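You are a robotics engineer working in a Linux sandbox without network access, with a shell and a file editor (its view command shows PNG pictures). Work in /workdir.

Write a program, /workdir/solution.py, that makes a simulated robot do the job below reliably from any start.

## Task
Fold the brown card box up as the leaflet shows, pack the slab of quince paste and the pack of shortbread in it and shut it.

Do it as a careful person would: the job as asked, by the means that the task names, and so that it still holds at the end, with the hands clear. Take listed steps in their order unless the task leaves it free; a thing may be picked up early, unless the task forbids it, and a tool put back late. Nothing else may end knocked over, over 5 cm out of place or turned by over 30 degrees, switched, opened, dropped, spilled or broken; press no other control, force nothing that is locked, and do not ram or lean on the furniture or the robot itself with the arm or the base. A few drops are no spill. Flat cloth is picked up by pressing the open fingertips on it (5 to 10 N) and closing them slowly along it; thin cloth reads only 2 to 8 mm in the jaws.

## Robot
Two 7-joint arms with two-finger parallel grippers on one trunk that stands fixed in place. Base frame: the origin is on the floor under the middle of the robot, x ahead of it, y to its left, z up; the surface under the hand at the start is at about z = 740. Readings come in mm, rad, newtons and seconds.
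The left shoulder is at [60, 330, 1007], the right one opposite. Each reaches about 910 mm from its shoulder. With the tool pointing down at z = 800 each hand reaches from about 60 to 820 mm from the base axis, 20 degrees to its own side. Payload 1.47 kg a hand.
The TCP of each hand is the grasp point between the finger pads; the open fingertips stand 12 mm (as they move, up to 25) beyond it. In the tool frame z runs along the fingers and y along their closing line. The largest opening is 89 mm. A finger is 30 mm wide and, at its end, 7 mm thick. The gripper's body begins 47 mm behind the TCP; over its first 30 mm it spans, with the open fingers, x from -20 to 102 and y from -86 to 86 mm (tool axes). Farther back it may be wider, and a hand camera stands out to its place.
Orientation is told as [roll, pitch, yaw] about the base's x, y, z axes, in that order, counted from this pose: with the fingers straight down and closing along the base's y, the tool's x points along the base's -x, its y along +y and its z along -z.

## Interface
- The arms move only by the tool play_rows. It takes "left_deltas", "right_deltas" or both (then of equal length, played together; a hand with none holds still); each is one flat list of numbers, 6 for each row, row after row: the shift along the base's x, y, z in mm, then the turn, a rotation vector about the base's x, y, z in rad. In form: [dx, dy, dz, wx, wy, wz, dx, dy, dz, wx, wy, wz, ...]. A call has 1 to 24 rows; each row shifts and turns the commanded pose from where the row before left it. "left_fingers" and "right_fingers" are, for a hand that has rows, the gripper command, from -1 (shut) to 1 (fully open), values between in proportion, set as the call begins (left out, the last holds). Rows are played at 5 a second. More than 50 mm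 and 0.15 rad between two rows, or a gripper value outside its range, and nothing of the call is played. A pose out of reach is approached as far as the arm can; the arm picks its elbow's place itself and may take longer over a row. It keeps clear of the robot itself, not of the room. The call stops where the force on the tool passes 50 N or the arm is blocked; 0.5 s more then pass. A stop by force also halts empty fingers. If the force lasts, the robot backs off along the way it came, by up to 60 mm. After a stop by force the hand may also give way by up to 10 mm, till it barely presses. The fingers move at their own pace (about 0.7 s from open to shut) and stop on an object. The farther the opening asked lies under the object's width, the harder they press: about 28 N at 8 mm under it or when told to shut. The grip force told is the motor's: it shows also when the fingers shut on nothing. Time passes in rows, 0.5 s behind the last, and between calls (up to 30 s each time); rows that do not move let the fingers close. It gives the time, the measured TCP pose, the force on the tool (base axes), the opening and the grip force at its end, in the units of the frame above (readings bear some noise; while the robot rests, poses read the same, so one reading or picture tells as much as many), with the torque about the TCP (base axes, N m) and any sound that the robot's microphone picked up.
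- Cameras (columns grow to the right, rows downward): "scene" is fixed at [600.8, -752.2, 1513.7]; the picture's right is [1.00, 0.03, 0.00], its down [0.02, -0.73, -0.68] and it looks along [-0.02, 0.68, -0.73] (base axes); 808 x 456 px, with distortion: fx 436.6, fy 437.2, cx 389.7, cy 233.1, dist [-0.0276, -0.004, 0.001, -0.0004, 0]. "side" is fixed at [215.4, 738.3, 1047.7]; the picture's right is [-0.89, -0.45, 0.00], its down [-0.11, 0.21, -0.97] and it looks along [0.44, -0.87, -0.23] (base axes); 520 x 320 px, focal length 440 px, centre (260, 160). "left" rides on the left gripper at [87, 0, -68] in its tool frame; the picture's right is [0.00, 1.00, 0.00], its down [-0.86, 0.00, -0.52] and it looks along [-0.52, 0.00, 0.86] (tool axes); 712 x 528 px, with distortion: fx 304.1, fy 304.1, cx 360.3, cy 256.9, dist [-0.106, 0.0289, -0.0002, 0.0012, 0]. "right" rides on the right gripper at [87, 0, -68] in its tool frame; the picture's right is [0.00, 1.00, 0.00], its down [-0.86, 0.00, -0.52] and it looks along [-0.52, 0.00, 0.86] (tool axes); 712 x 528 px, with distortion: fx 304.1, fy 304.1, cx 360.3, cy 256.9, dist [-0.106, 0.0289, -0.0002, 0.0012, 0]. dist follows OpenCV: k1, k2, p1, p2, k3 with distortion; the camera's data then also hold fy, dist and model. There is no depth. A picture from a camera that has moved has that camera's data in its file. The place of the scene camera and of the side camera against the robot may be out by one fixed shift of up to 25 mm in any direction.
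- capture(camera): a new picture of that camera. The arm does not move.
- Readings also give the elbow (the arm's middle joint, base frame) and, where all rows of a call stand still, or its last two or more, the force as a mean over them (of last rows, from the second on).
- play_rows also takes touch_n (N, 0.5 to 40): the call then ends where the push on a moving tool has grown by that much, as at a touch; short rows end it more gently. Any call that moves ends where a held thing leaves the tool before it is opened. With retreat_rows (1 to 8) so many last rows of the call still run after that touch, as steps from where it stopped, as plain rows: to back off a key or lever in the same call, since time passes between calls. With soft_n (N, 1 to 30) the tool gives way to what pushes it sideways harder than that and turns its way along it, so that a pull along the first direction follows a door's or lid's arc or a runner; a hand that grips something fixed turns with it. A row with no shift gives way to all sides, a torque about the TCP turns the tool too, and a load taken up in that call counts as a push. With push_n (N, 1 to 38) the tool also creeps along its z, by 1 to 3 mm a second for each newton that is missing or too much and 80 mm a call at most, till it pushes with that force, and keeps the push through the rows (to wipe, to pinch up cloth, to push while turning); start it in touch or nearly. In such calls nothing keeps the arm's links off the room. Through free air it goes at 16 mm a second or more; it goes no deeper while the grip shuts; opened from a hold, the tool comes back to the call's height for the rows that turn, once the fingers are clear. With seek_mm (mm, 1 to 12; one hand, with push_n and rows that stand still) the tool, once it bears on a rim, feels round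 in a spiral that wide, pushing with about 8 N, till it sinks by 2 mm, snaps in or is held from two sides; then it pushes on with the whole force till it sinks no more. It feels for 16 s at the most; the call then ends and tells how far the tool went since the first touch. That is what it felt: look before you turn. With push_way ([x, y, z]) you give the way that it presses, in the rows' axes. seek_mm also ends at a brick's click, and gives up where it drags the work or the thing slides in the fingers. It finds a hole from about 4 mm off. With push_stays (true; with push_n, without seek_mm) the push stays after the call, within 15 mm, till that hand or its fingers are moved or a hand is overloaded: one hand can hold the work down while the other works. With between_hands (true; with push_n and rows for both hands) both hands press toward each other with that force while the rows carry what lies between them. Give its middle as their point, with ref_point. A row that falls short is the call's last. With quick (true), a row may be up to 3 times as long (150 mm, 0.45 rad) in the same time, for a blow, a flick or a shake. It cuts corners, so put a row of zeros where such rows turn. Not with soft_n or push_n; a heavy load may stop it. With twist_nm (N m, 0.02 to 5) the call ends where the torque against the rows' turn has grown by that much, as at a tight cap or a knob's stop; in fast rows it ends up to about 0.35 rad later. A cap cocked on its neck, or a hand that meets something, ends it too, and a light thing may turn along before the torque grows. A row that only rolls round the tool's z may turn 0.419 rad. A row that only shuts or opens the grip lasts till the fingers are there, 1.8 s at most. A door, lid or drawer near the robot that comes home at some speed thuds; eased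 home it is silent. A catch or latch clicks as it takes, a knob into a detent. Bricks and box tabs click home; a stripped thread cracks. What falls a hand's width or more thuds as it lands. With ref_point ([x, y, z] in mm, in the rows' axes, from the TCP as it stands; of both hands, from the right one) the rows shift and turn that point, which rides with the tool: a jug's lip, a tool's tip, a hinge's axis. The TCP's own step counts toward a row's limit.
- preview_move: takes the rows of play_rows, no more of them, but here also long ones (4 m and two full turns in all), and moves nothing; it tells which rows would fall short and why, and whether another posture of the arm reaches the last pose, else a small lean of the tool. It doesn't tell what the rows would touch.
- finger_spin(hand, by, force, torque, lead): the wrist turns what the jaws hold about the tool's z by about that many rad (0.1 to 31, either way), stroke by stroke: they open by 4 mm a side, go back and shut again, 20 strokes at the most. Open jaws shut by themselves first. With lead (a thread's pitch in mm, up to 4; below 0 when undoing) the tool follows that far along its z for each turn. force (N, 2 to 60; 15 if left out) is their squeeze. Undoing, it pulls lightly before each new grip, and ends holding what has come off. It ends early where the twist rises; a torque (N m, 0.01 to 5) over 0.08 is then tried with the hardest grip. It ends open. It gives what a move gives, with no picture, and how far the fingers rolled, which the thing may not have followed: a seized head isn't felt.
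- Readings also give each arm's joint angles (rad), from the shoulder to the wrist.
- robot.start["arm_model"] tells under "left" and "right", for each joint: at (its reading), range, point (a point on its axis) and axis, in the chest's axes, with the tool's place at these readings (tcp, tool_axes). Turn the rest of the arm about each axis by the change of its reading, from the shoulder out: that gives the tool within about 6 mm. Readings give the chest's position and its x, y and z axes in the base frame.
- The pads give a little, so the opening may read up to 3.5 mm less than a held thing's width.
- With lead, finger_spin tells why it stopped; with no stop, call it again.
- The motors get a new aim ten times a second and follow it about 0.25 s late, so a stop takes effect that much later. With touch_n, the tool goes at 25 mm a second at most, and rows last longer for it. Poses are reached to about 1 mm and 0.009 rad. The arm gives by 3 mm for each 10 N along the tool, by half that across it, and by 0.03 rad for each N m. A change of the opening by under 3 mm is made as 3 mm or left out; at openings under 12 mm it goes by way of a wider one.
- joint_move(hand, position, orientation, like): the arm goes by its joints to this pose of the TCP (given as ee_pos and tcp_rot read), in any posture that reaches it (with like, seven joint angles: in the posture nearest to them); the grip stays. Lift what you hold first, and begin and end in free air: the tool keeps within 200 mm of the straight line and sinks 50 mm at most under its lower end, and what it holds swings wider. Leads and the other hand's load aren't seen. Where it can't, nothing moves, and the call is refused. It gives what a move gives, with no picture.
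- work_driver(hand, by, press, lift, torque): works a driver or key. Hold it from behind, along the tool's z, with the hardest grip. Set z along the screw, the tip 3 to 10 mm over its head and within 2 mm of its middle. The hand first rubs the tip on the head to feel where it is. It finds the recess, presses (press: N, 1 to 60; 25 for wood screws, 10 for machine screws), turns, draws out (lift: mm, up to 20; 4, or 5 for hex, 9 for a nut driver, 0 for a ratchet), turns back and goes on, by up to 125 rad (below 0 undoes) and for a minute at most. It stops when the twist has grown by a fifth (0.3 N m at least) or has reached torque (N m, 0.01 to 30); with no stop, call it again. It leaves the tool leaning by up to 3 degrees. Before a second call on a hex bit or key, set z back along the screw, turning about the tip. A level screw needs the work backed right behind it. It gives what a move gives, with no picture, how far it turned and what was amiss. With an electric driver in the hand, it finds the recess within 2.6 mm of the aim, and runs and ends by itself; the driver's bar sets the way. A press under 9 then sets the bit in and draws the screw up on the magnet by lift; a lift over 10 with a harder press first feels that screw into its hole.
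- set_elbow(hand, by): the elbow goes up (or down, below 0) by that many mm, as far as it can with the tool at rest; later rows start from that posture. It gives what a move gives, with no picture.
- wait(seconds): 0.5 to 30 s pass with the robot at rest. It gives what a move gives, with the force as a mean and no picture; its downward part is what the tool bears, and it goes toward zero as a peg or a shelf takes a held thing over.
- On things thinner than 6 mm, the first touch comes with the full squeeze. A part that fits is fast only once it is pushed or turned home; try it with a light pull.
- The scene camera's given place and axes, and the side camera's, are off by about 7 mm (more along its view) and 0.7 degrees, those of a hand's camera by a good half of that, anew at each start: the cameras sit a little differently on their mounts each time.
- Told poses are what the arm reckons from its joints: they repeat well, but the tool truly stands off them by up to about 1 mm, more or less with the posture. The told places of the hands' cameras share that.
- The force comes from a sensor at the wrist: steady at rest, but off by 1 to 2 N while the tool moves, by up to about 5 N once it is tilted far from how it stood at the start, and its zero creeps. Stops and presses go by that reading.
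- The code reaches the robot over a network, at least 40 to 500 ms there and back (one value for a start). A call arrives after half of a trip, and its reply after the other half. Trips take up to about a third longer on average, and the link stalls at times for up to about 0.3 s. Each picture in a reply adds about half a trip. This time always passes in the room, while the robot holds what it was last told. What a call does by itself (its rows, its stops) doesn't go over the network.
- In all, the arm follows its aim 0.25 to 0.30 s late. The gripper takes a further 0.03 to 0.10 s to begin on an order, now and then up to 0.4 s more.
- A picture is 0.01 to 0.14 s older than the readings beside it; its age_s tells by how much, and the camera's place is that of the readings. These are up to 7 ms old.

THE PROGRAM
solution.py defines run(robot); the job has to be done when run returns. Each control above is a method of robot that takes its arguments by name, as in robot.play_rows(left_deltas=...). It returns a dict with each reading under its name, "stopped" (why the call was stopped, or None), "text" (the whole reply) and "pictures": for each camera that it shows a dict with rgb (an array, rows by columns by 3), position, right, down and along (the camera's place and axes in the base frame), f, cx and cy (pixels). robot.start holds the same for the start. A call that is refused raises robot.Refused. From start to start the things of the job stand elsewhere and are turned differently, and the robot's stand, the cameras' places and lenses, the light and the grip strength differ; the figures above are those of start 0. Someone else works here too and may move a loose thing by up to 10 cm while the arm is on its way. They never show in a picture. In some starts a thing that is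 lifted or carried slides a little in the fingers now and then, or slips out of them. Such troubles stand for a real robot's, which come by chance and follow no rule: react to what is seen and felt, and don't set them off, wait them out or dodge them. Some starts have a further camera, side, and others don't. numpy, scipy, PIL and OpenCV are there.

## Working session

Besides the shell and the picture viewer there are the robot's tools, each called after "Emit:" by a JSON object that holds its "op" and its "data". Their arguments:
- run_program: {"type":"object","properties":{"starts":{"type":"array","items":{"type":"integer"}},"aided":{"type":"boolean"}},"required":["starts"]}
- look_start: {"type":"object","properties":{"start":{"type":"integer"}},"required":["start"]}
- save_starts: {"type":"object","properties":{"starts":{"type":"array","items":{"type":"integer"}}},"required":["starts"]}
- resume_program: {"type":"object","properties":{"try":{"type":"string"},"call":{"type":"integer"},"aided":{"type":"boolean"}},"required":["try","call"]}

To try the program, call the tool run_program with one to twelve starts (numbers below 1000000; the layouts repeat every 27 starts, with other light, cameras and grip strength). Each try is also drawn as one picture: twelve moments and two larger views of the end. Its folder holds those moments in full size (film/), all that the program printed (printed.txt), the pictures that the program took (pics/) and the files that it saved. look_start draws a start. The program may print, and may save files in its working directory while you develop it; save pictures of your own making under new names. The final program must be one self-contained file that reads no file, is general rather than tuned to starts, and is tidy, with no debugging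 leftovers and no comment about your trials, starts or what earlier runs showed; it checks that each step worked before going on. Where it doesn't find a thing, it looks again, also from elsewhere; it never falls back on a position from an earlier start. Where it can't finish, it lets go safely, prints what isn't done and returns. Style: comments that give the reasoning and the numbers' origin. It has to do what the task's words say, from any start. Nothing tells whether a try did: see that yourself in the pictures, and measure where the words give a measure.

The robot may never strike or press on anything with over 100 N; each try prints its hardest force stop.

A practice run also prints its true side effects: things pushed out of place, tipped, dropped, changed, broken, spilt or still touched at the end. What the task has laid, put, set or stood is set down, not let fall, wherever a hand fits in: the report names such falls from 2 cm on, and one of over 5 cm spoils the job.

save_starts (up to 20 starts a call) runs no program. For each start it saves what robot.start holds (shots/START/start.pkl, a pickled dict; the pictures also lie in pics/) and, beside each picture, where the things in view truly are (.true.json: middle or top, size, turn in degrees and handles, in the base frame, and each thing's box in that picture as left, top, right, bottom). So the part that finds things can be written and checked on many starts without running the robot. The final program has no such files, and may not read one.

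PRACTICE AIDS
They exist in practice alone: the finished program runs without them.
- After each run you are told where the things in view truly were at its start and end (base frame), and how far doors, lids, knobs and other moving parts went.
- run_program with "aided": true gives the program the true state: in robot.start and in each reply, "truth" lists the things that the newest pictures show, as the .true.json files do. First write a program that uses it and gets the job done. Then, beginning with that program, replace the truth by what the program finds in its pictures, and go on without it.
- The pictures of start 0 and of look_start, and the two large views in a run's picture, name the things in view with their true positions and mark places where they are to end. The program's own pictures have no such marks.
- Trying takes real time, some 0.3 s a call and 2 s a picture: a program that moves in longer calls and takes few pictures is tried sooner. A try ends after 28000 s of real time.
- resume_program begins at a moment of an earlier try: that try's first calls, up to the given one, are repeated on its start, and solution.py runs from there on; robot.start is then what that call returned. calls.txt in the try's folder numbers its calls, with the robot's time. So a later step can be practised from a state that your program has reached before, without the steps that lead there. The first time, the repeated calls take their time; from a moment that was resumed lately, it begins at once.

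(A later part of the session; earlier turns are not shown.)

```bash
cd /workdir && cat p2.py && cat dev.py && cat exp.py && cat rx.py res.py l.sh w.sh
```

```text
# ------------------------------------------------------------------------------------------------
# The things. Box axes: origin under the middle of the base, u across the blank and away from the
# robot, v along it towards the lid, z up. The sizes are measured from pictures of the flat blank.

CARD = 3.0              # thickness
HALF = 86.6             # from the middle of the base to its four creases
WALL = 54.9             # height of the walls between creases
RIM = WALL + CARD       # height of the folded front wall's top
EAR_HINGE = 83.2        # v of the creases between the sides and their ears
LID_HALF = 82.0         # u of the wings' creases
LID = 163.1             # from the lid's crease to the flap's
LID_END = HALF + WALL + LID
WING, FLAP = 46.7, 46.7
INNER_HINGE, INNER_END = 148.6, 201.2   # -v of the inner wall's crease and of its edge
SLAB = vec(125.0, 52.0, 17.0)           # both goods


def both_sides(half):
    return half + [(-u, v) for u, v in half[::-1]]


def make_panels():
    """name: (parent, point on the crease, way out from the crease, outline), all as it lies flat."""
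    top = HALF + WALL
    panels = {
        'base': (None, (0, 0), (0, 1), both_sides([(HALF, -HALF), (HALF, HALF)])),
        'front': ('base', (0, -HALF), (0, -1), both_sides([(HALF, -top), (HALF, -HALF)])),
        'top': ('front', (0, -top), (0, -1), both_sides([(83.6, -INNER_HINGE), (83.6, -top)])),
        'inner': ('top', (0, -INNER_HINGE), (0, -1), both_sides([(80.5, -INNER_END), (83.6, -INNER_HINGE)])),
        'back': ('base', (0, HALF), (0, 1), both_sides([(HALF, HALF), (HALF, top)])),
        'lid': ('back', (0, top), (0, 1), both_sides([(83.1, top), (83.1, LID_END)])),
        'flap': ('lid', (0, LID_END), (0, 1), both_sides([(77.3, LID_END), (65.2, LID_END + FLAP)])),
    }
    side = vec((HALF, -EAR_HINGE), (top, -EAR_HINGE), (top, EAR_HINGE), (HALF, EAR_HINGE))
    ear = vec((89, EAR_HINGE), (139.5, EAR_HINGE), (139.5, 123), (129.4, 143), (89, 143))
    wing = vec((0, 146), (10, 150.2), (26, 163.8), (39, 184), (WING, 200.4), (WING, 279.8), (0, 298.4)) + (LID_HALF, 0)
    tab = vec((27, -INNER_END), (60, -INNER_END), (60, -204), (27, -204))
    for su in (-1, 1):
        panels['side', su] = ('base', (su * HALF, 0), (su, 0), side * (su, 1))
        panels['wing', su] = ('lid', (su * LID_HALF, 0), (su, 0), wing * (su, 1))
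        panels['tab', su] = ('inner', (0, -INNER_END), (0, -1), tab * (su, 1))
        for sv in (-1, 1):
            panels['ear', su, sv] = (('side', su), (0, sv * EAR_HINGE), (0, sv), ear * (su, sv))
    return {name: (parent, vec(*at, 0), vec(*out, 0), np.c_[outline, np.zeros(len(outline))])
            for name, (parent, at, out, outline) in panels.items()}


def rim_of(outline, spacing=5.0):
    """Points along a panel's edges on both of its faces, and the way the edge runs at each."""
    points, ways = [], []
    for start, end in zip(outline, np.roll(outline, -1, 0)):
        way, length = unit(end - start), np.linalg.norm(end - start)
        for along in np.linspace(3, length - 3, max(1, int(length / spacing))):
            points += [start + along * way + face * CARD / 2 * UP for face in (-1, 1)]
            ways += [way, way]
    return np.array(points), np.array(ways)


PANELS = make_panels()
RIMS = {name: rim_of(panel[3]) for name, panel in PANELS.items()}


class Box:
    """Where the box lies and how far each crease is folded.

    The blank is the same on both sides of its long axis. So where the lid points to the robot's
    right, the box axes are simply mirrored (`mirror` is -1) and the hands swap their parts.
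    """

    def __init__(self, place=(0.0, 0.0, 0.0), mirror=1.0):
        self.place = vec(*place)    # x, y, yaw
        self.mirror = mirror
        self.folds = dict.fromkeys(PANELS, 0.0)

    def is_flat(self):
        return not any(self.folds.values())

    def axes(self):
        return turn(self.place[2]) * (1.0, self.mirror, 1.0)

    def world(self, points):
        return np.asarray(points, float) @ self.axes().T + (*self.place[:2], TABLE)

    def local(self, place):
        """A level place in box axes."""
        return (place[:2] - self.place[:2]) @ self.axes()[:2, :2]

    def pose(self, point, spin, lean=(0.0, 0.0), width=0.0, offset=(0.0, 0.0)):
        """As hand_pose, with everything given in box axes."""
        pose = hand_pose(point, spin, lean, width, offset)
        return np.r_[self.world(pose[:3]), self.mirror * spin + self.place[2], self.axes()[:2, :2] @ pose[4:]]

    def frames(self):
        """For each panel the rotation and shift that take its flat mid-plane to the robot's axes."""
        frames = {None: (self.axes(), self.world(CARD / 2 * UP))}
        for name, (parent, at, out, _) in PANELS.items():
            rotation, shift = frames[parent]
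            fold = turn(self.folds[name], np.cross(out, UP))
            frames[name] = (rotation @ fold, shift + rotation @ (at - fold @ at))
        del frames[None]
        return frames

    def outlines(self):
        return [PANELS[name][3] @ rotation.T + shift for name, (rotation, shift) in self.frames().items()]

    def rim(self):
        frames = self.frames().items()
        return (np.vstack([RIMS[name][0] @ rotation.T + shift for name, (rotation, shift) in frames]),
                np.vstack([RIMS[name][1] @ rotation.T for name, (rotation, _) in frames]))

    def in_line(self, eye, points, beyond=np.inf):
        """Which of the rays from the eye through these points meet card, short of `beyond` times their length."""
        meets = np.zeros(len(points), bool)
        for name, (rotation, shift) in self.frames().items():
            outline = PANELS[name][3]
            start, rays = (eye - shift) @ rotation, (points - eye) @ rotation
            inwards = np.cross(UP, np.roll(outline, -1, 0) - outline)
            inwards *= np.sign(inwards[0] @ (outline[2] - outline[0]))
            for face in (-CARD / 2, CARD / 2):
                reach = (face - start[2]) / (rays[:, 2] + 1e-9)
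                inside = (start + reach[:, None] * rays) @ inwards.T >= (outline * inwards).sum(1)
                meets |= inside.all(1) & (reach > 0) & (reach < beyond)
        return meets


# How the goods look from above: rectangles (half length, half width) one over the other, each with
# its colour as told under "Seeing". Both have a white sleeve; the shortbread's has a framed label.
QUINCE = [((62.5, 26), (0.7, 0.1, -1.1)), ((31.5, 26), (-0.04, 0.2, -0.05))]
SHORTBREAD = [((62.5, 26), (-0.01, 0.09, 0.02)), ((31.5, 26), (-0.03, 0.19, 0.0)), ((30.5, 22.5), (0.06, 0.02, -0.15)),
              ((29.2, 21.2), (0.18, 0.03, -0.42)), ((27.7, 19.7), (0.09, 0.02, -0.24))]


class Slab:
    """One of the goods: its name, its place (x, y, yaw) and the height of what it lies on."""

    def __init__(self, name, looks):
        self.name, self.looks = name, looks
        self.place = None
        self.floor = 0.0

    def top(self):
        return TABLE + self.floor + SLAB[2]

    def point(self, height, along=0.0):
        return np.r_[self.place[:2] + along * polar(self.place[2]), TABLE + self.floor + height]

    def outlines(self):
        corners = vec((1, 1, 0), (-1, 1, 0), (-1, -1, 0), (1, -1, 0)) * SLAB / 2
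        return [corners @ turn(self.place[2]).T + self.point(SLAB[2])]


# ---- development only
import json,sys,traceback
JL=[]; JF=open('joints.jsonl','w'); LOG=open('log.txt','w'); META=open('meta.jsonl','w')
def log(*a): print(*a,file=LOG,flush=True)
I=lambda a,d=0:' '.join(f'{x:.{d}f}' for x in a)
def tname(name,m):
    if isinstance(name,str): return {'base':'','front':'front wall','top':'wall top','inner':'inner wall','back':'back wall','lid':'lid','flap':'lid flap'}[name]
    if name[0]=='tab': return 'none'
    lr='right' if name[1]*m>0 else 'left'
    return lr+{'side':' side','wing':' lid wing','ear':(' back ear' if name[-1]>0 else ' front ear')}[name[0]]
def short(n): return n[:2].upper() if isinstance(n,str) else n[0][0].upper()+'nf'[n[1]>0]+('FB'[n[2]>0] if len(n)>2 else '')
class Truth:
    def __init__(s): s.T={}; s.fresh=set(); s.box=Box(); s.first=True
    def note(s,r):
        t=r.get('truth')
        if not t: return
        t={x['name'].replace('brown card box','').strip():x for x in (t['things'] if isinstance(t,dict) else t)}
        s.T.update(t); s.fresh=set(t)
        if '' not in t: return
        c=vec(*t['']['centre'][:2])
        if s.first:
            k=[k for k in('back wall','lid','front wall','left back ear','right back ear') if k in t]
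            if not k: return
            s.box.mirror=float(np.sign((t[k[0]]['pivot'][1]-c[1])*(-1 if k[0]=='front wall' else 1))); s.first=False
        m=s.box.mirror
        for n in PANELS:
            if n!='base' and tname(n,m) in t: s.box.folds[n]=t[tname(n,m)]['now']
        b0=Box(); b0.folds=s.box.folds; fr=b0.frames(); P=[0j]; Q=[complex(*c)]
        for n,(par,at,out,ol) in PANELS.items():
            if n!='base' and tname(n,m) in t and (par=='base' or abs(s.box.folds['back'])<1 and abs(s.box.folds['lid'])<1 and n in('lid','flap')):
                p=fr[par][0]@at+fr[par][1]; P.append(complex(p[0],m*p[1])); Q.append(complex(*t[tname(n,m)]['pivot'][:2]))
        P,Q=np.array(P),np.array(Q); y0=wrapped(t['']['yaw'],90) if abs(wrapped(t['']['yaw'],90))<35 or len(P)<2 else None
        z=((Q-Q.mean())*np.conj(P-P.mean())).sum()
        if y0 is not None: z+=1e4*np.exp(1j*np.radians(y0))
        o=Q.mean()-P.mean()*z/abs(z); s.box.place=vec(o.real,o.imag,np.degrees(np.angle(z)))
    def line(s):
        return f"| {I(s.box.place)} t{s.T['']['tilt']} "+' '.join(f"{short(n)}{'=' if tname(n,s.box.mirror) in s.fresh else '?'}{a:.0f}" for n,a in s.box.folds.items() if abs(a)>2.4) if '' in s.T else ''
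TR=Truth()
def caller():
    f=sys._getframe(1); who=[]
    while f and len(who)<2:
        if isinstance(f.f_locals.get('self'),Job) and f.f_code.co_name[0]!='<': who.append(f.f_code.co_name)
        f=f.f_back
    return '/'.join(who)
class DevRig(Rig):
    n=0; job=None; prev=''
    def call(s,control,**a):
        r=super().call(control,**a); s.n+=1; TR.note(r)
        if control=='capture':
            print(json.dumps(dict(n=s.n,cam=a['camera'],tag=caller(),place=TR.box.place.tolist(),mirror=TR.box.mirror,folds=list(TR.box.folds.values()),T={k:v for k,v in TR.T.items() if k in TR.fresh and 'moves' not in v},
                est=s.job.box.place.tolist(),estfolds=list(s.job.box.folds.values()),arms={x.name:[x.pose().tolist(),float(x.read('width'))] for x in(s.left,s.right)})),file=META,flush=True)
            return r
        f=sys._getframe(1); who=[]
        while f and len(who)<1:
            if isinstance(f.f_locals.get('self'),Job): who.append(f'{f.f_code.co_name}:{f.f_lineno}')
            f=f.f_back
        b=s.job.box; B=b.axes(); out=[]
        for x in(s.left,s.right):
            F=x.force()@B; h='H' if x is s.job.lid_arm else 'F' if x is s.job.front_arm else x.name[0]
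            if x.name+'_deltas' in a or a.get('hand')==x.name: out.append(f"{h}({I((x.pose()[:3]-b.world((0,0,0)))@B)}) f({I(F)}) w{x.read('width'):.0f}"+(f" J[{I(x.read('joint angles'),1)}]" if JOINTS or 'reach' in r['text'] or abs(x.read('joint angles')[[0,2,4,6]]).max()>2.85 else ''))
            elif np.linalg.norm(F)>1.5: out.append(f"{h}f({I(F)})")
        extra=[l[:130] for l in r['text'].split('\n') if not re.match(r'(time|chest|truth|stop|(left|right)(_| joints allow))',l)]
        JL.append([BASE+s.n,*who,s.left.read('joint angles').tolist(),s.right.read('joint angles').tolist(),s.left.aim.round().tolist(),s.right.aim.round().tolist()]); print(json.dumps(JL[-1]),file=JF,flush=True)
        st=r['stopped']; t=TR.line(); t,s.prev=('' if t==s.prev else t),t
        log(BASE+s.n,*who,*out,*extra,'' if not st else 'TOUCH' if 'as was asked' in st else 'LEFT' if 'held thing left' in st else 'STOP '+st[:60],t)
        return r
    tag=''
Rig=DevRig
def errs(job):
    b=job.box
    if '' not in TR.fresh or TR.first: return I(b.place,1)
    return 'err '+I(b.place-TR.box.place,1)
class DevEyes(Eyes):
    counts=score=0
    def fit(s,box,pictures,share,*a,**k):
        p=box.place.copy(); ok=super().fit(box,pictures,share,*a,**k); t=TR.line(); t,s.rig.prev=('' if t==s.rig.prev else t),t
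        log('   fit',ok,I(s.counts),'moved',I(box.place-p,1),errs(s.rig.job),*([I(c.mount,1) for c in s.cameras.values()] if len(pictures)>5 else []),t); return ok
    def find_slab(s,slab,*a,**k):
        ok=super().find_slab(slab,*a,**k); t=TR.T.get(slab.name)
        log('   slab',slab.name[:4],ok,f'{s.score:.2f}',I(slab.place) if slab.place is not None else '',*(['true',I(t['centre']),t['yaw'],'tilt',t['tilt']] if t else [])); return ok
    def measure_fold(s,box,name,*a):
        r=super().measure_fold(box,name,*a); log('   fold',short(name),r and round(r,1),f'{s.score:.2f}'); return r
    def map_table(s,P):
        f=s.table_edge is None; super().map_table(P)
        if f: log('   edge',s.table_edge)
Eyes=DevEyes
def state(j):
    return dict(place=j.box.place.tolist(),mirror=j.box.mirror,folds=[float(x) for x in j.box.folds.values()],edge=j.eyes.table_edge and float(j.eyes.table_edge),cams=[[c.mount.tolist(),c.table.tolist()] for c in j.eyes.cameras.values()],
        goods=[[None if g.place is None else g.place.tolist(),g.floor,g in j.packed] for g in j.goods],arms=[[a.aim.tolist(),a.zero.tolist(),a.press] for a in j.arms],heard=j.rig.heard)
def restore(j,S):
    j.box.place=vec(*S['place']); j.box.mirror=S['mirror']; j.box.folds=dict(zip(PANELS,S['folds'])); j.eyes.table_edge=S['edge']; j.rig.heard=S['heard']
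    for c,(m,t) in zip(j.eyes.cameras.values(),S['cams']): c.mount,c.table=vec(*m),vec(*t)
    for g,(p,f,k) in zip(j.goods,S['goods']):
        g.place,g.floor=vec(*p),f
        if k: j.packed.append(g)
    for a,(p,z,f) in zip(j.arms,S['arms']): a.aim,a.zero,a.press=vec(*p),vec(*z),f
    j.front_arm,j.lid_arm=j.arms[::-1] if j.box.mirror>0 else j.arms; j.eyes.bare=MAP_X>S['edge']
STATES=open('states.jsonl','w')
def traced(name):
    f=getattr(Job,name)
    def g(s,*a,**k):
        log('==',name,BASE+s.rig.n,f"{s.rig.reply['time']:.0f}s"); print(json.dumps([BASE+s.rig.n,name,state(s)]),file=STATES,flush=True); return f(s,*a,**k)
    g.__name__=name; setattr(Job,name,g)
for n in 'get_ready calibrate fold_sides fold_ears fold_front crease_wall_top tuck_inner_wall press_tabs_home fold_wings_and_flap raise_back_wall lift_lid pack carry_in shut_lid tuck_flap'.split(): traced(n)
BASE=0; STATE=None; JOINTS=False
ARM_MODEL={'left': {'at': [0.0127, 0.2234, 0.3046, 1.746, -0.0714, 1.1839, -2.8042], 'point': [[60.0, 330.0, 0.0], [60.0, 330.0, 0.0], [124.9, 329.2, 285.7], [173.5, 312.8, 274.6], [502.2, 203.4, 216.7], [502.2, 203.4, 216.7], [573.8, 178.3, 119.6]], 'axis': [[0.0, 0.0, -1.0], [0.0127, 0.9999, 0.0], [-0.2215, 0.0028, -0.9751], [0.3046, 0.9502, -0.0665], [-0.8736, 0.3064, 0.3781], [0.3309, 0.9437, -0.0004], [0.001, 0.0001, 1.0]], 'tcp': [573.6, 178.3, -30.2]}, 'right': {'at': [-1.121, 0.5714, 1.5563, 1.7996, -0.584, 1.3706, -2.5779], 'point': [[60.0, -330.0, 0.0], [60.0, -330.0, 0.0], [128.9, -472.7, 246.5], [176.4, -450.4, 246.0], [494.0, -300.6, 241.4], [494.0, -300.6, 241.4], [558.3, -260.0, 144.4]], 'axis': [[0.0, 0.0, 1.0], [0.9006, 0.4347, 0.0], [0.2351, -0.487, 0.8412], [-0.3525, 0.7638, 0.5407], [0.8288, 0.5231, -0.1985], [-0.5337, 0.8457, 0.0003], [0.0001, 0.0005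, -1.0]], 'tcp': [558.3, -259.9, -5.3]}}
EXP=None
def run(robot):
    global BASE
    resumed=robot.start['time']>1
    if resumed:
        robot.start.setdefault('arm_model',ARM_MODEL); TR.first=False; TR.box.mirror=STATE['mirror']
    else: BASE=0
    TR.note(robot.start); job=Job(robot); job.rig.job=job
    if resumed: restore(job,STATE)
    try:
        for step in (EXP(job) if resumed else [x[1] for x in job.steps()]): step()
        log('DONE',TR.line(),[(TR.T[g.name]['centre'],TR.T[g.name]['yaw']) for g in job.goods if g.name in TR.T])
    except Exception as e:
        log('FAILED',traceback.format_exc()[-500:] if not isinstance(e,Failed) else e); print('FAILED',e)
        for arm in sorted(job.arms,key=lambda arm:arm.press): arm.let_go()

BASE=203; STATE={'place': [564.1312490406667, -108.54236171697264, -0.4724064756723479], 'mirror': 1.0, 'folds': [0.0, 91.7126425639072, 76.98249437370136, 102.0, 0.0, 0.0, 0.0, 88.976298537604, 0.0, 0.0, 87.95420746980679, 85.05665765992111, 88.94836279374199, 0.0, 0.0, 88.09611840469225, 86.38944172425923], 'edge': 454.0, 'cams': [[[-0.41530560956707957, -1.2545866835906538, -0.49356486389607324, 0.06386825431751741, 0.1207661860935851, -0.2866189350045584], [0.09964646399021149, -0.3064637780189514, 5.212630748748779]], [[0.7890926133206623, -0.08549985441493169, 2.3507598969250716, 0.3300927755392056, 0.02172619763365284, -0.035268858224277666], [0.059937670826911926, -0.3071165680885315, 5.229674339294434]]], 'goods': [[[643.0349756737704, -429.01684522693233, 92.0], 0.0, False], [[610.4396093941102, 452.9598204382623, 102.5], 0.0, False]], 'arms': [[[563.1376747713289, -84.33967764164164, 858.7932557692495, 89.95557876123573, -0.08896128930492062, 24.178910526501554], [-0.3, -0.3, 0.0], 0.0], [[541.4251883918006, -417.8504755563611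, 940.2003624987074, -90.2177999825899, -0.2869120465062476, -0.1135022127222527], [-0.1, -0.8, 0.4], 0.0]], 'heard': 'click, click'}
def EXP(s): return [x[1] for x in s.steps()[5:]]
import sys,json
# rx.py rundir statecall call  < body : resume at any call, with the job's state from an earlier traced call
S=[json.loads(l) for l in open(sys.argv[1]+'/states.jsonl')]; S=[s for s in S if s[0]==int(sys.argv[2])][-1]
body=''.join('    '+l for l in sys.stdin)
open('exp.py','w').write(f"\nBASE={sys.argv[3]}; STATE={S[2]!r}\ndef EXP(s):\n    F,H=s.front_arm,s.lid_arm\n"+("" if sys.argv[2]==sys.argv[3] else "    for a in s.arms: a.aim=a.pose(); a.reckon_aim()\n")+body+"    return []\n")
import sys,json
# res.py rundir call 'steps expr'
S=[json.loads(l) for l in open(sys.argv[1]+'/states.jsonl')]; S=[s for s in S if s[0]==int(sys.argv[2])][-1]
open('exp.py','w').write(f"\nBASE={S[0]}; STATE={S[2]!r}\ndef EXP(s): return {sys.argv[3]}\n")
tail -n ${1:-60} ${2:-$(ls -d runs/* | tail -1)}/log.txt | cut -c1-230 | sed 's/S[nf].\(8[0-9]\|90\) \?//g; s/E[nf][FB].\(8[0-9]\|9[012]\) \?//g; s/FR.\(89\|90\) TO.8[01] IN.9[89] \?/T /; s/-0\([ )]\)/0\1/g; s/ t0 / /'
# one-line digests: only what is unusual
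for r in "$@"; do python3 - $r <<'P'
import sys,re,numpy as np
L=open(sys.argv[1]+'/log.txt').read().split('\n'); out=[]; E=[]
for l in L:
    m=re.search(r'fit (True|False) (\d+) (\d+).*err (\S+) (\S+) (\S+)',l)
    if m:
        E.append([float(x) for x in m.groups()[3:]])
        if m[1]=='False': out.append(f'nofit{m[2]}/{m[3]}')
    if l.startswith('   fold'): out.append(':'.join(l.split()[1:]))
    if l.startswith('   edge'): out.append(l.strip())
    if 'slab' in l[:8] and 'False' in l: out.append(l.strip()[:60])
    if 'STOP' in l or 'FAILED' in l: out.append('**'+l.split('|')[0][:170]+'**')
    if l.startswith('==') and re.search('carry|tuck|calib',l): out.append(l[3:8]+l.split()[2])
    if 'heard' in l: out.append(l.split()[0]+':'+re.search(r'heard: ([^|]*)',l)[1].strip()[:40])
    if 'reach' in l: out.append('OOR'+l.split()[0])
    if l.startswith('DONE'): out.append('DONE')
print(sys.argv[1][5:],'maxerr',abs(np.array(E or [[0]])).max(0),' '.join(out))
P
done
```

```bash
cd /workdir && cat p3.py
```

```text
# ------------------------------------------------------------------------------------------------
# Seeing. Colours are logarithms (red over green, blue over green, green) less those of the table,
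# which takes out each camera's cast and the light's strength.

CELL = 4.0                                  # the table is mapped from above in cells of this size
MAP_X, MAP_Y = np.meshgrid(np.arange(200, 1050, CELL), np.arange(-850, 850, CELL), indexing='ij')
FLUTE = 7.7                                 # pitch of the flutes that show in the card's cut edges
WARMTH = vec(1.0, 0.35, 0.0)                # 0 on the table, in its shadows too, and 0.13 on card


def painted(outlines):
    """The map's cells that these outlines cover."""
    mask = np.zeros(MAP_X.shape, np.uint8)
    for outline in outlines:
        cells = (outline[:, 1::-1] - (MAP_Y[0, 0], MAP_X[0, 0])) / CELL
        cv2.fillConvexPoly(mask, np.round(cells * 16).astype(np.int32), 1, cv2.LINE_8, 4)
    return mask > 0


def distance_to(mask):
    return CELL * cv2.distanceTransform((~mask).astype(np.uint8), cv2.DIST_L2, 5)


def is_table(colours):
    return (abs(colours @ WARMTH) < 0.06) & (abs(colours[..., 1]) < 0.17) & (colours[..., 2] > -1.0)


def is_card(colours):
    return (colours @ WARMTH > 0.07) & (colours[..., 2] > -1.7)


def cardness(colours):
    """1 on card, -1 on the table, 0 on anything else."""
    return (is_card(colours) * 1.0 - is_table(colours))[..., None]


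def toned(colours):
    """Colours weighted so that hue counts most, and neither glare nor deep shade outweighs the rest."""
    return np.nan_to_num(np.clip(colours, (-0.15, -0.15, -0.9), (0.3, 0.3, 0.3)) * (3.0, 3.0, 1.0))


def grid(halves, cell):
    """Level points, `cell` apart, out to these distances along x and y."""
    x, y = np.meshgrid(*[cell * np.arange(-(half // cell), half // cell + 1) for half in halves], indexing='ij')
    return np.dstack([x, y, np.zeros(x.shape)])


def box_pattern(box):
    """The box from above: 1 in a band inside its outline, -1 in a band outside."""
    upright = Box()
    upright.folds = box.folds
    points = grid((170, 380), CELL) + TABLE * UP
    card = upright.in_line(1e5 * UP, points.reshape(-1, 3)).reshape(points.shape[:2])
    card = cv2.morphologyEx(card.astype(np.uint8), cv2.MORPH_CLOSE, np.ones((3, 3))) > 0
    return (np.where(card, 1.0, -1.0) * (distance_to(card) + distance_to(~card) <= 24))[..., None]


def slab_pattern(slab, cell):
    """A slab from above, with 7 mm of the shaded table or card round it."""
    points = abs(grid(SLAB[:2] / 2 + 7, cell)[..., :2])
    pattern = vec(0.03, -0.03, -0.3) if slab.floor == 0 else vec(0.12, 0.03, -0.8)
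    for halves, colour in slab.looks:
        share = np.clip((halves - points) / cell + 0.5, 0, 1).prod(2)[..., None]
        pattern = (1 - share) * pattern + share * colour
    return toned(pattern)


class Camera:
    """What is learnt about a hand's camera: how it sits off its told place, and the table's colour."""

    def __init__(self):
        self.mount = np.zeros(6)    # shift in mm and turn in degrees, in its own axes
        self.table = np.zeros(3)


class Picture:
    def __init__(self, data, camera):
        self.data, self.camera = data, camera
        logs = np.log(cv2.GaussianBlur(data['rgb'].astype(np.float32), (0, 0), 0.7) + 8)
        self.logs = np.dstack([logs[..., 0] - logs[..., 1], logs[..., 2] - logs[..., 1], logs[..., 1]])

    def frame(self):
        axes = np.array([self.data[key] for key in ('right', 'down', 'along')], float).T
        return self.data['position'] + axes @ self.camera.mount[:3], axes @ turn(1.0, self.camera.mount[3:])

    def pixels(self, points):
        eye, axes = self.frame()
        seen = (points - eye) @ axes
        depth = np.maximum(seen[..., 2], 1e-3)
        x, y = np.clip(seen[..., 0] / depth, -3, 3), np.clip(seen[..., 1] / depth, -3, 3)
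        k1, k2, p1, p2, k3 = self.data.get('dist', np.zeros(5))
        r = x * x + y * y
        gain = 1 + r * (k1 + r * (k2 + r * k3))
        x, y = x * gain + 2 * p1 * x * y + p2 * (r + 2 * x * x), y * gain + p1 * (r + 2 * y * y) + 2 * p2 * x * y
        return np.stack([self.data['cx'] + self.data['f'] * x, self.data['cy'] + self.data.get('fy', self.data['f']) * y], -1)

    def colours(self, pixels):
        """The colours at a table of pixels; NaN outside the picture."""
        logs = cv2.remap(self.logs, pixels.astype(np.float32), None, cv2.INTER_LINEAR, borderValue=(np.nan,) * 3)
        return logs - self.camera.table

    def from_above(self, height):
        return self.colours(self.pixels(np.dstack([MAP_X, MAP_Y, np.full(MAP_X.shape, TABLE + height)])))

    def learn_table(self):
        """The table is the yellower half of what lies straight under the outlook."""
        middle = self.from_above(0)[(MAP_X > 500) & (MAP_X < 750) & (abs(MAP_Y) < 550)] + self.camera.table
        middle = middle[middle[:, 1] < -0.12]
        yellow = middle[:, 2] - 4 * middle[:, 0]
        self.camera.table = np.median(middle[yellow > np.median(yellow)], 0)

    def match(self, pattern, feature, cell, centre, span, yaws):
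        """Best correlation of a level pattern within `span` of a point, and its place (x, y, yaw)."""
        points = grid(span + cell * (np.array(pattern.shape[:2]) // 2), cell)
        results = []
        for yaw in yaws:
            view = feature(self.colours(self.pixels(centre + points @ turn(yaw).T)))
            scores = cv2.matchTemplate(view.astype(np.float32), pattern.astype(np.float32), cv2.TM_CCOEFF_NORMED)
            best = np.unravel_index(scores.argmax(), scores.shape)
            spot = centre + turn(yaw) @ points[tuple(np.add(best, np.array(pattern.shape[:2]) // 2))]
            results.append((float(scores[best]), np.r_[spot[:2], yaw]))
        return max(results, key=lambda result: result[0])

    def find_slab(self, slab, centre, span):
        """Search coarsely, then finely. Returns the correlation, or 0 if the hues are wrong, and the place."""
        place = np.r_[centre, 0.0]
        for cell, turns in ((CELL, np.arange(0, 180, 7.5)), (2.0, np.arange(-6, 7, 1.5)), (1.0, np.arange(-1.5, 2, 0.5))):
            pattern = slab_pattern(slab, cell)
            score, place = self.match(pattern, toned, cell, np.r_[place[:2], slab.top()], span, place[2] + turns)
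            span = 2 * cell
        points = grid(SLAB[:2] / 2 + 7, cell) @ turn(place[2]).T + (*place[:2], slab.top())
        hues = (toned(self.colours(self.pixels(points))) - pattern)[7:-7, 7:-7, :2]
        return score * (np.median(np.linalg.norm(hues, axis=2)) < 0.42), place

    def flutes(self, box, name):
        """Contrast of the row of flutes along where the model has this panel's outer edge."""
        corners = PANELS[name][3]
        corners = corners[abs(corners[:, 0]) == abs(corners[:, 0]).max()]
        edge = np.linspace(*corners, int(np.linalg.norm(corners[1] - corners[0]) / (FLUTE / 8)))[4:-4]
        rotation, shift = box.frames()[name]
        light = self.colours(self.pixels(edge @ rotation.T + shift)[None])[0, :, 2]
        ripple = np.minimum(abs(light[4:-4] - (light[:-8] + light[8:]) / 2), 0.5)
        seen = np.isfinite(ripple) & (np.maximum(light[4:-4], light[8:]) > -1.3)
        return ripple[seen].sum() / max(seen.sum(), len(ripple) / 2)

    def find_edges(self, box, table_edge, reach):
        """Look for card's edge against the table within `reach` pixels of the model's outline.

        Returns the numbers of the rim's points that were found, their pixels and the outline's
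        normals there, and how many points ought to have been found.
        """
        eye, _ = self.frame()
        points, ways = box.rim()
        outwards = np.cross(ways, points - eye)
        outwards /= np.linalg.norm(outwards, axis=1)[:, None]
        outwards[box.in_line(eye, points + 0.2 * outwards)] *= -1
        behind = eye + (points - eye) * (eye[2] - TABLE) / np.maximum(eye[2] - points[:, 2:], 1)
        at = self.pixels(points)
        good = (behind[:, 0] > table_edge + 4) & np.all((at > 8) & (at < vec(*self.logs.shape[1::-1]) - 8), 1)
        good &= np.linalg.norm(points - eye, axis=1) < 450 + (eye[2] - TABLE) / 2
        for gap in (0.2, 3, 7):
            good &= ~box.in_line(eye, points + gap * outwards)
        numbers = np.flatnonzero(good)
        if len(numbers) == 0:
            return numbers, np.zeros((0, 2)), np.zeros((0, 2)), 0
        at = at[numbers]
        along = self.pixels(points[numbers] + ways[numbers]) - at
        along /= np.linalg.norm(along, axis=1)[:, None]
        normals = along[:, ::-1] * (1, -1)
        normals *= np.sign(((self.pixels(points[numbers] + outwards[numbers]) - at) * normals).sum(1))[:, None]

        offsets = np.arange(-reach - 5, reach + 6)
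        lines = at[:, None] + offsets[:, None] * normals[:, None]
        profiles = np.mean([self.colours(lines + shift * along[:, None]) for shift in (-3, -1, 1, 3)], 0)
        means = (profiles[:, :-2] + profiles[:, 1:-1] + profiles[:, 2:]) / 3
        inside, outside = means[:, :-8], means[:, 8:]
        warmth = np.minimum(profiles @ WARMTH, 0.14)
        steps = (warmth[:, 3:-7] + warmth[:, 4:-6] - warmth[:, 6:-4] - warmth[:, 7:-3]) / 2
        steps = np.where(is_card(inside) & is_table(outside), steps, 0)
        best = steps.argmax(1)
        rows = np.arange(len(best))
        before, peak, after = (steps[rows, np.clip(best + k, 0, 2 * reach)] for k in (-1, 0, 1))
        offsets = best - reach + (after - before) / (2 * (2 * peak - before - after) + 1e-9)
        found = peak > 0.04
        unhidden = np.nanmin(means[:, reach:reach + 9, 2], axis=1) > -1.7       # the hands are black
        return numbers[found], (at + offsets[:, None] * normals)[found], normals[found], int((unhidden | found).sum())


class Eyes:
    """The two hand cameras, and what they have shown of the table."""

    def __init__(self, rig):
        self.rig = rig
        self.cameras = {'left': Camera(), 'right': Camera()}
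        self.table_edge = None      # its x; the edge runs along y
        self.bare = None            # the map's cells where nothing stands

    def take(self, arm):
        return Picture(self.rig.call('capture', camera=arm.name)['pictures'][arm.name], self.cameras[arm.name])

    def map_table(self, pictures):
        if self.table_edge is None:
            for picture in pictures:
                picture.learn_table()
        self.bare = np.any([is_table(picture.from_above(0)) for picture in pictures], 0)
        if self.table_edge is None:
            # The blank may hide much of the edge, so the nearer cells count.
            bare = cv2.morphologyEx(self.bare.astype(np.uint8), cv2.MORPH_OPEN, np.ones((7, 3)))[:, abs(MAP_Y[0]) < 600]
            self.table_edge = np.percentile(MAP_X[bare.argmax(0)[bare.any(0)], 0], 25) - CELL / 2

    def fit(self, box, pictures, share, doubt=(4.0, 4.0, 1.5), mounts=False):
        """Move the model till its outline lies on the card's edges in the pictures.

        `doubt` is how far the box's place may be off. The bent creases are fitted too, and if asked
        the cameras' mounts. Returns False, and changes nothing, unless `share` of the outline is found.
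        """
        folds = [name for name in PANELS if box.folds[name]]
        cameras = list(self.cameras.values()) if mounts else []
        start = np.r_[box.place, [box.folds[name] for name in folds], np.ravel([camera.mount for camera in cameras])]
        doubt = np.r_[doubt, [3.0] * len(folds), [4.0, 4.0, 4.0, 0.3, 0.3, 0.3] * len(cameras)]

        def misses(values):
            box.place = values[:3]
            box.folds.update(zip(folds, values[3:]))
            for camera, mount in zip(cameras, values[3 + len(folds):].reshape(-1, 6)):
                camera.mount = mount
            points = box.rim()[0]
            return np.concatenate([((picture.pixels(points[numbers]) - pixels) * normals).sum(1)
                                   for picture, (numbers, pixels, normals, _) in zip(pictures, edges)])

        values = start
        for reach in (24, 14, 7, 4) if mounts else (14, 7, 4):
            edges = [picture.find_edges(box, self.table_edge, reach) for picture in pictures]
            slopes = np.array([misses(values + step) - misses(values - step) for step in np.diag(doubt / 20)]).T * 10
            miss, change, off = misses(values), np.zeros(len(values)), (values - start) / doubt
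            for scale in np.geomspace(reach / 2, 1.0, 8):
                # Neighbouring points share their errors, so ten of them count as one with 1 pixel of doubt.
                weights = 0.1 / (1 + ((miss + slopes @ change) / scale) ** 2)
                change = -np.linalg.solve((slopes.T * weights) @ slopes + np.eye(len(values)), (slopes.T * weights) @ miss + off)
            values = values + change * doubt
            miss = misses(values)
        self.counts = (abs(miss) < 2.5).sum(), sum(edge[3] for edge in edges)
        if (abs(miss) < 2.5).sum() >= max(20, share * sum(edge[3] for edge in edges)):
            return True
        misses(start)
        return False

    def find_box(self, box, pictures):
        """Find the box in pictures from the outlook, wherever it lies."""
        flat = box.is_flat()
        if not flat and self.fit(box, pictures, 0.5):
            return True
        yaws = np.arange(0, 360, 4) if flat else box.place[2] + 90 * (1 - box.mirror) + np.arange(-48, 49, 4)
        matches = [picture.match(box_pattern(box), cardness, CELL, vec(600, 0, TABLE + CARD), 400, yaws) for picture in pictures]
        x, y, yaw = max(matches, key=lambda match: match[0])[1]
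        box.place, box.mirror = vec(x, y, wrapped(yaw, 180)), 1.0 if abs(wrapped(yaw)) < 90 else -1.0
        return self.fit(box, pictures, 0.7 if flat else 0.5, (15.0, 15.0, 4.0), mounts=flat)

    def find_slab(self, slab, pictures, centre, span, least=0.42):
        """Look for a slab within `span` of a place; its own place changes only if it is found."""
        score, place = max((picture.find_slab(slab, centre, span) for picture in pictures), key=lambda match: match[0])
        self.score = score
        if score > least:
            slab.place = place
        return score > least

    def measure_fold(self, box, name, picture, angles):
        """Try the angles for one crease, and keep the best. Returns it, or None if none fits.

        Sides, ears and wings are told by the flutes in their outer edge (contrast 0.25 to 0.5,
        against 0.17 where there is no edge); the other panels by their outline.
        """
        before, fluted, scores = box.folds[name], not isinstance(name, str), []
        for box.folds[name] in angles:
            scores.append(picture.flutes(box, name) if fluted else len(picture.find_edges(box, self.table_edge, 2)[0]))
        scores = np.array(scores, float) - (0 if fluted else np.median(scores))
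        self.score = scores.max()
        if scores.max() < (0.19 if fluted else 8):
            box.folds[name] = before
            return None
        weights = np.maximum(scores - 0.7 * scores.max(), 0) * (abs(angles - angles[scores.argmax()]) < 7)
        box.folds[name] = weights @ angles / weights.sum()
        return box.folds[name]
```

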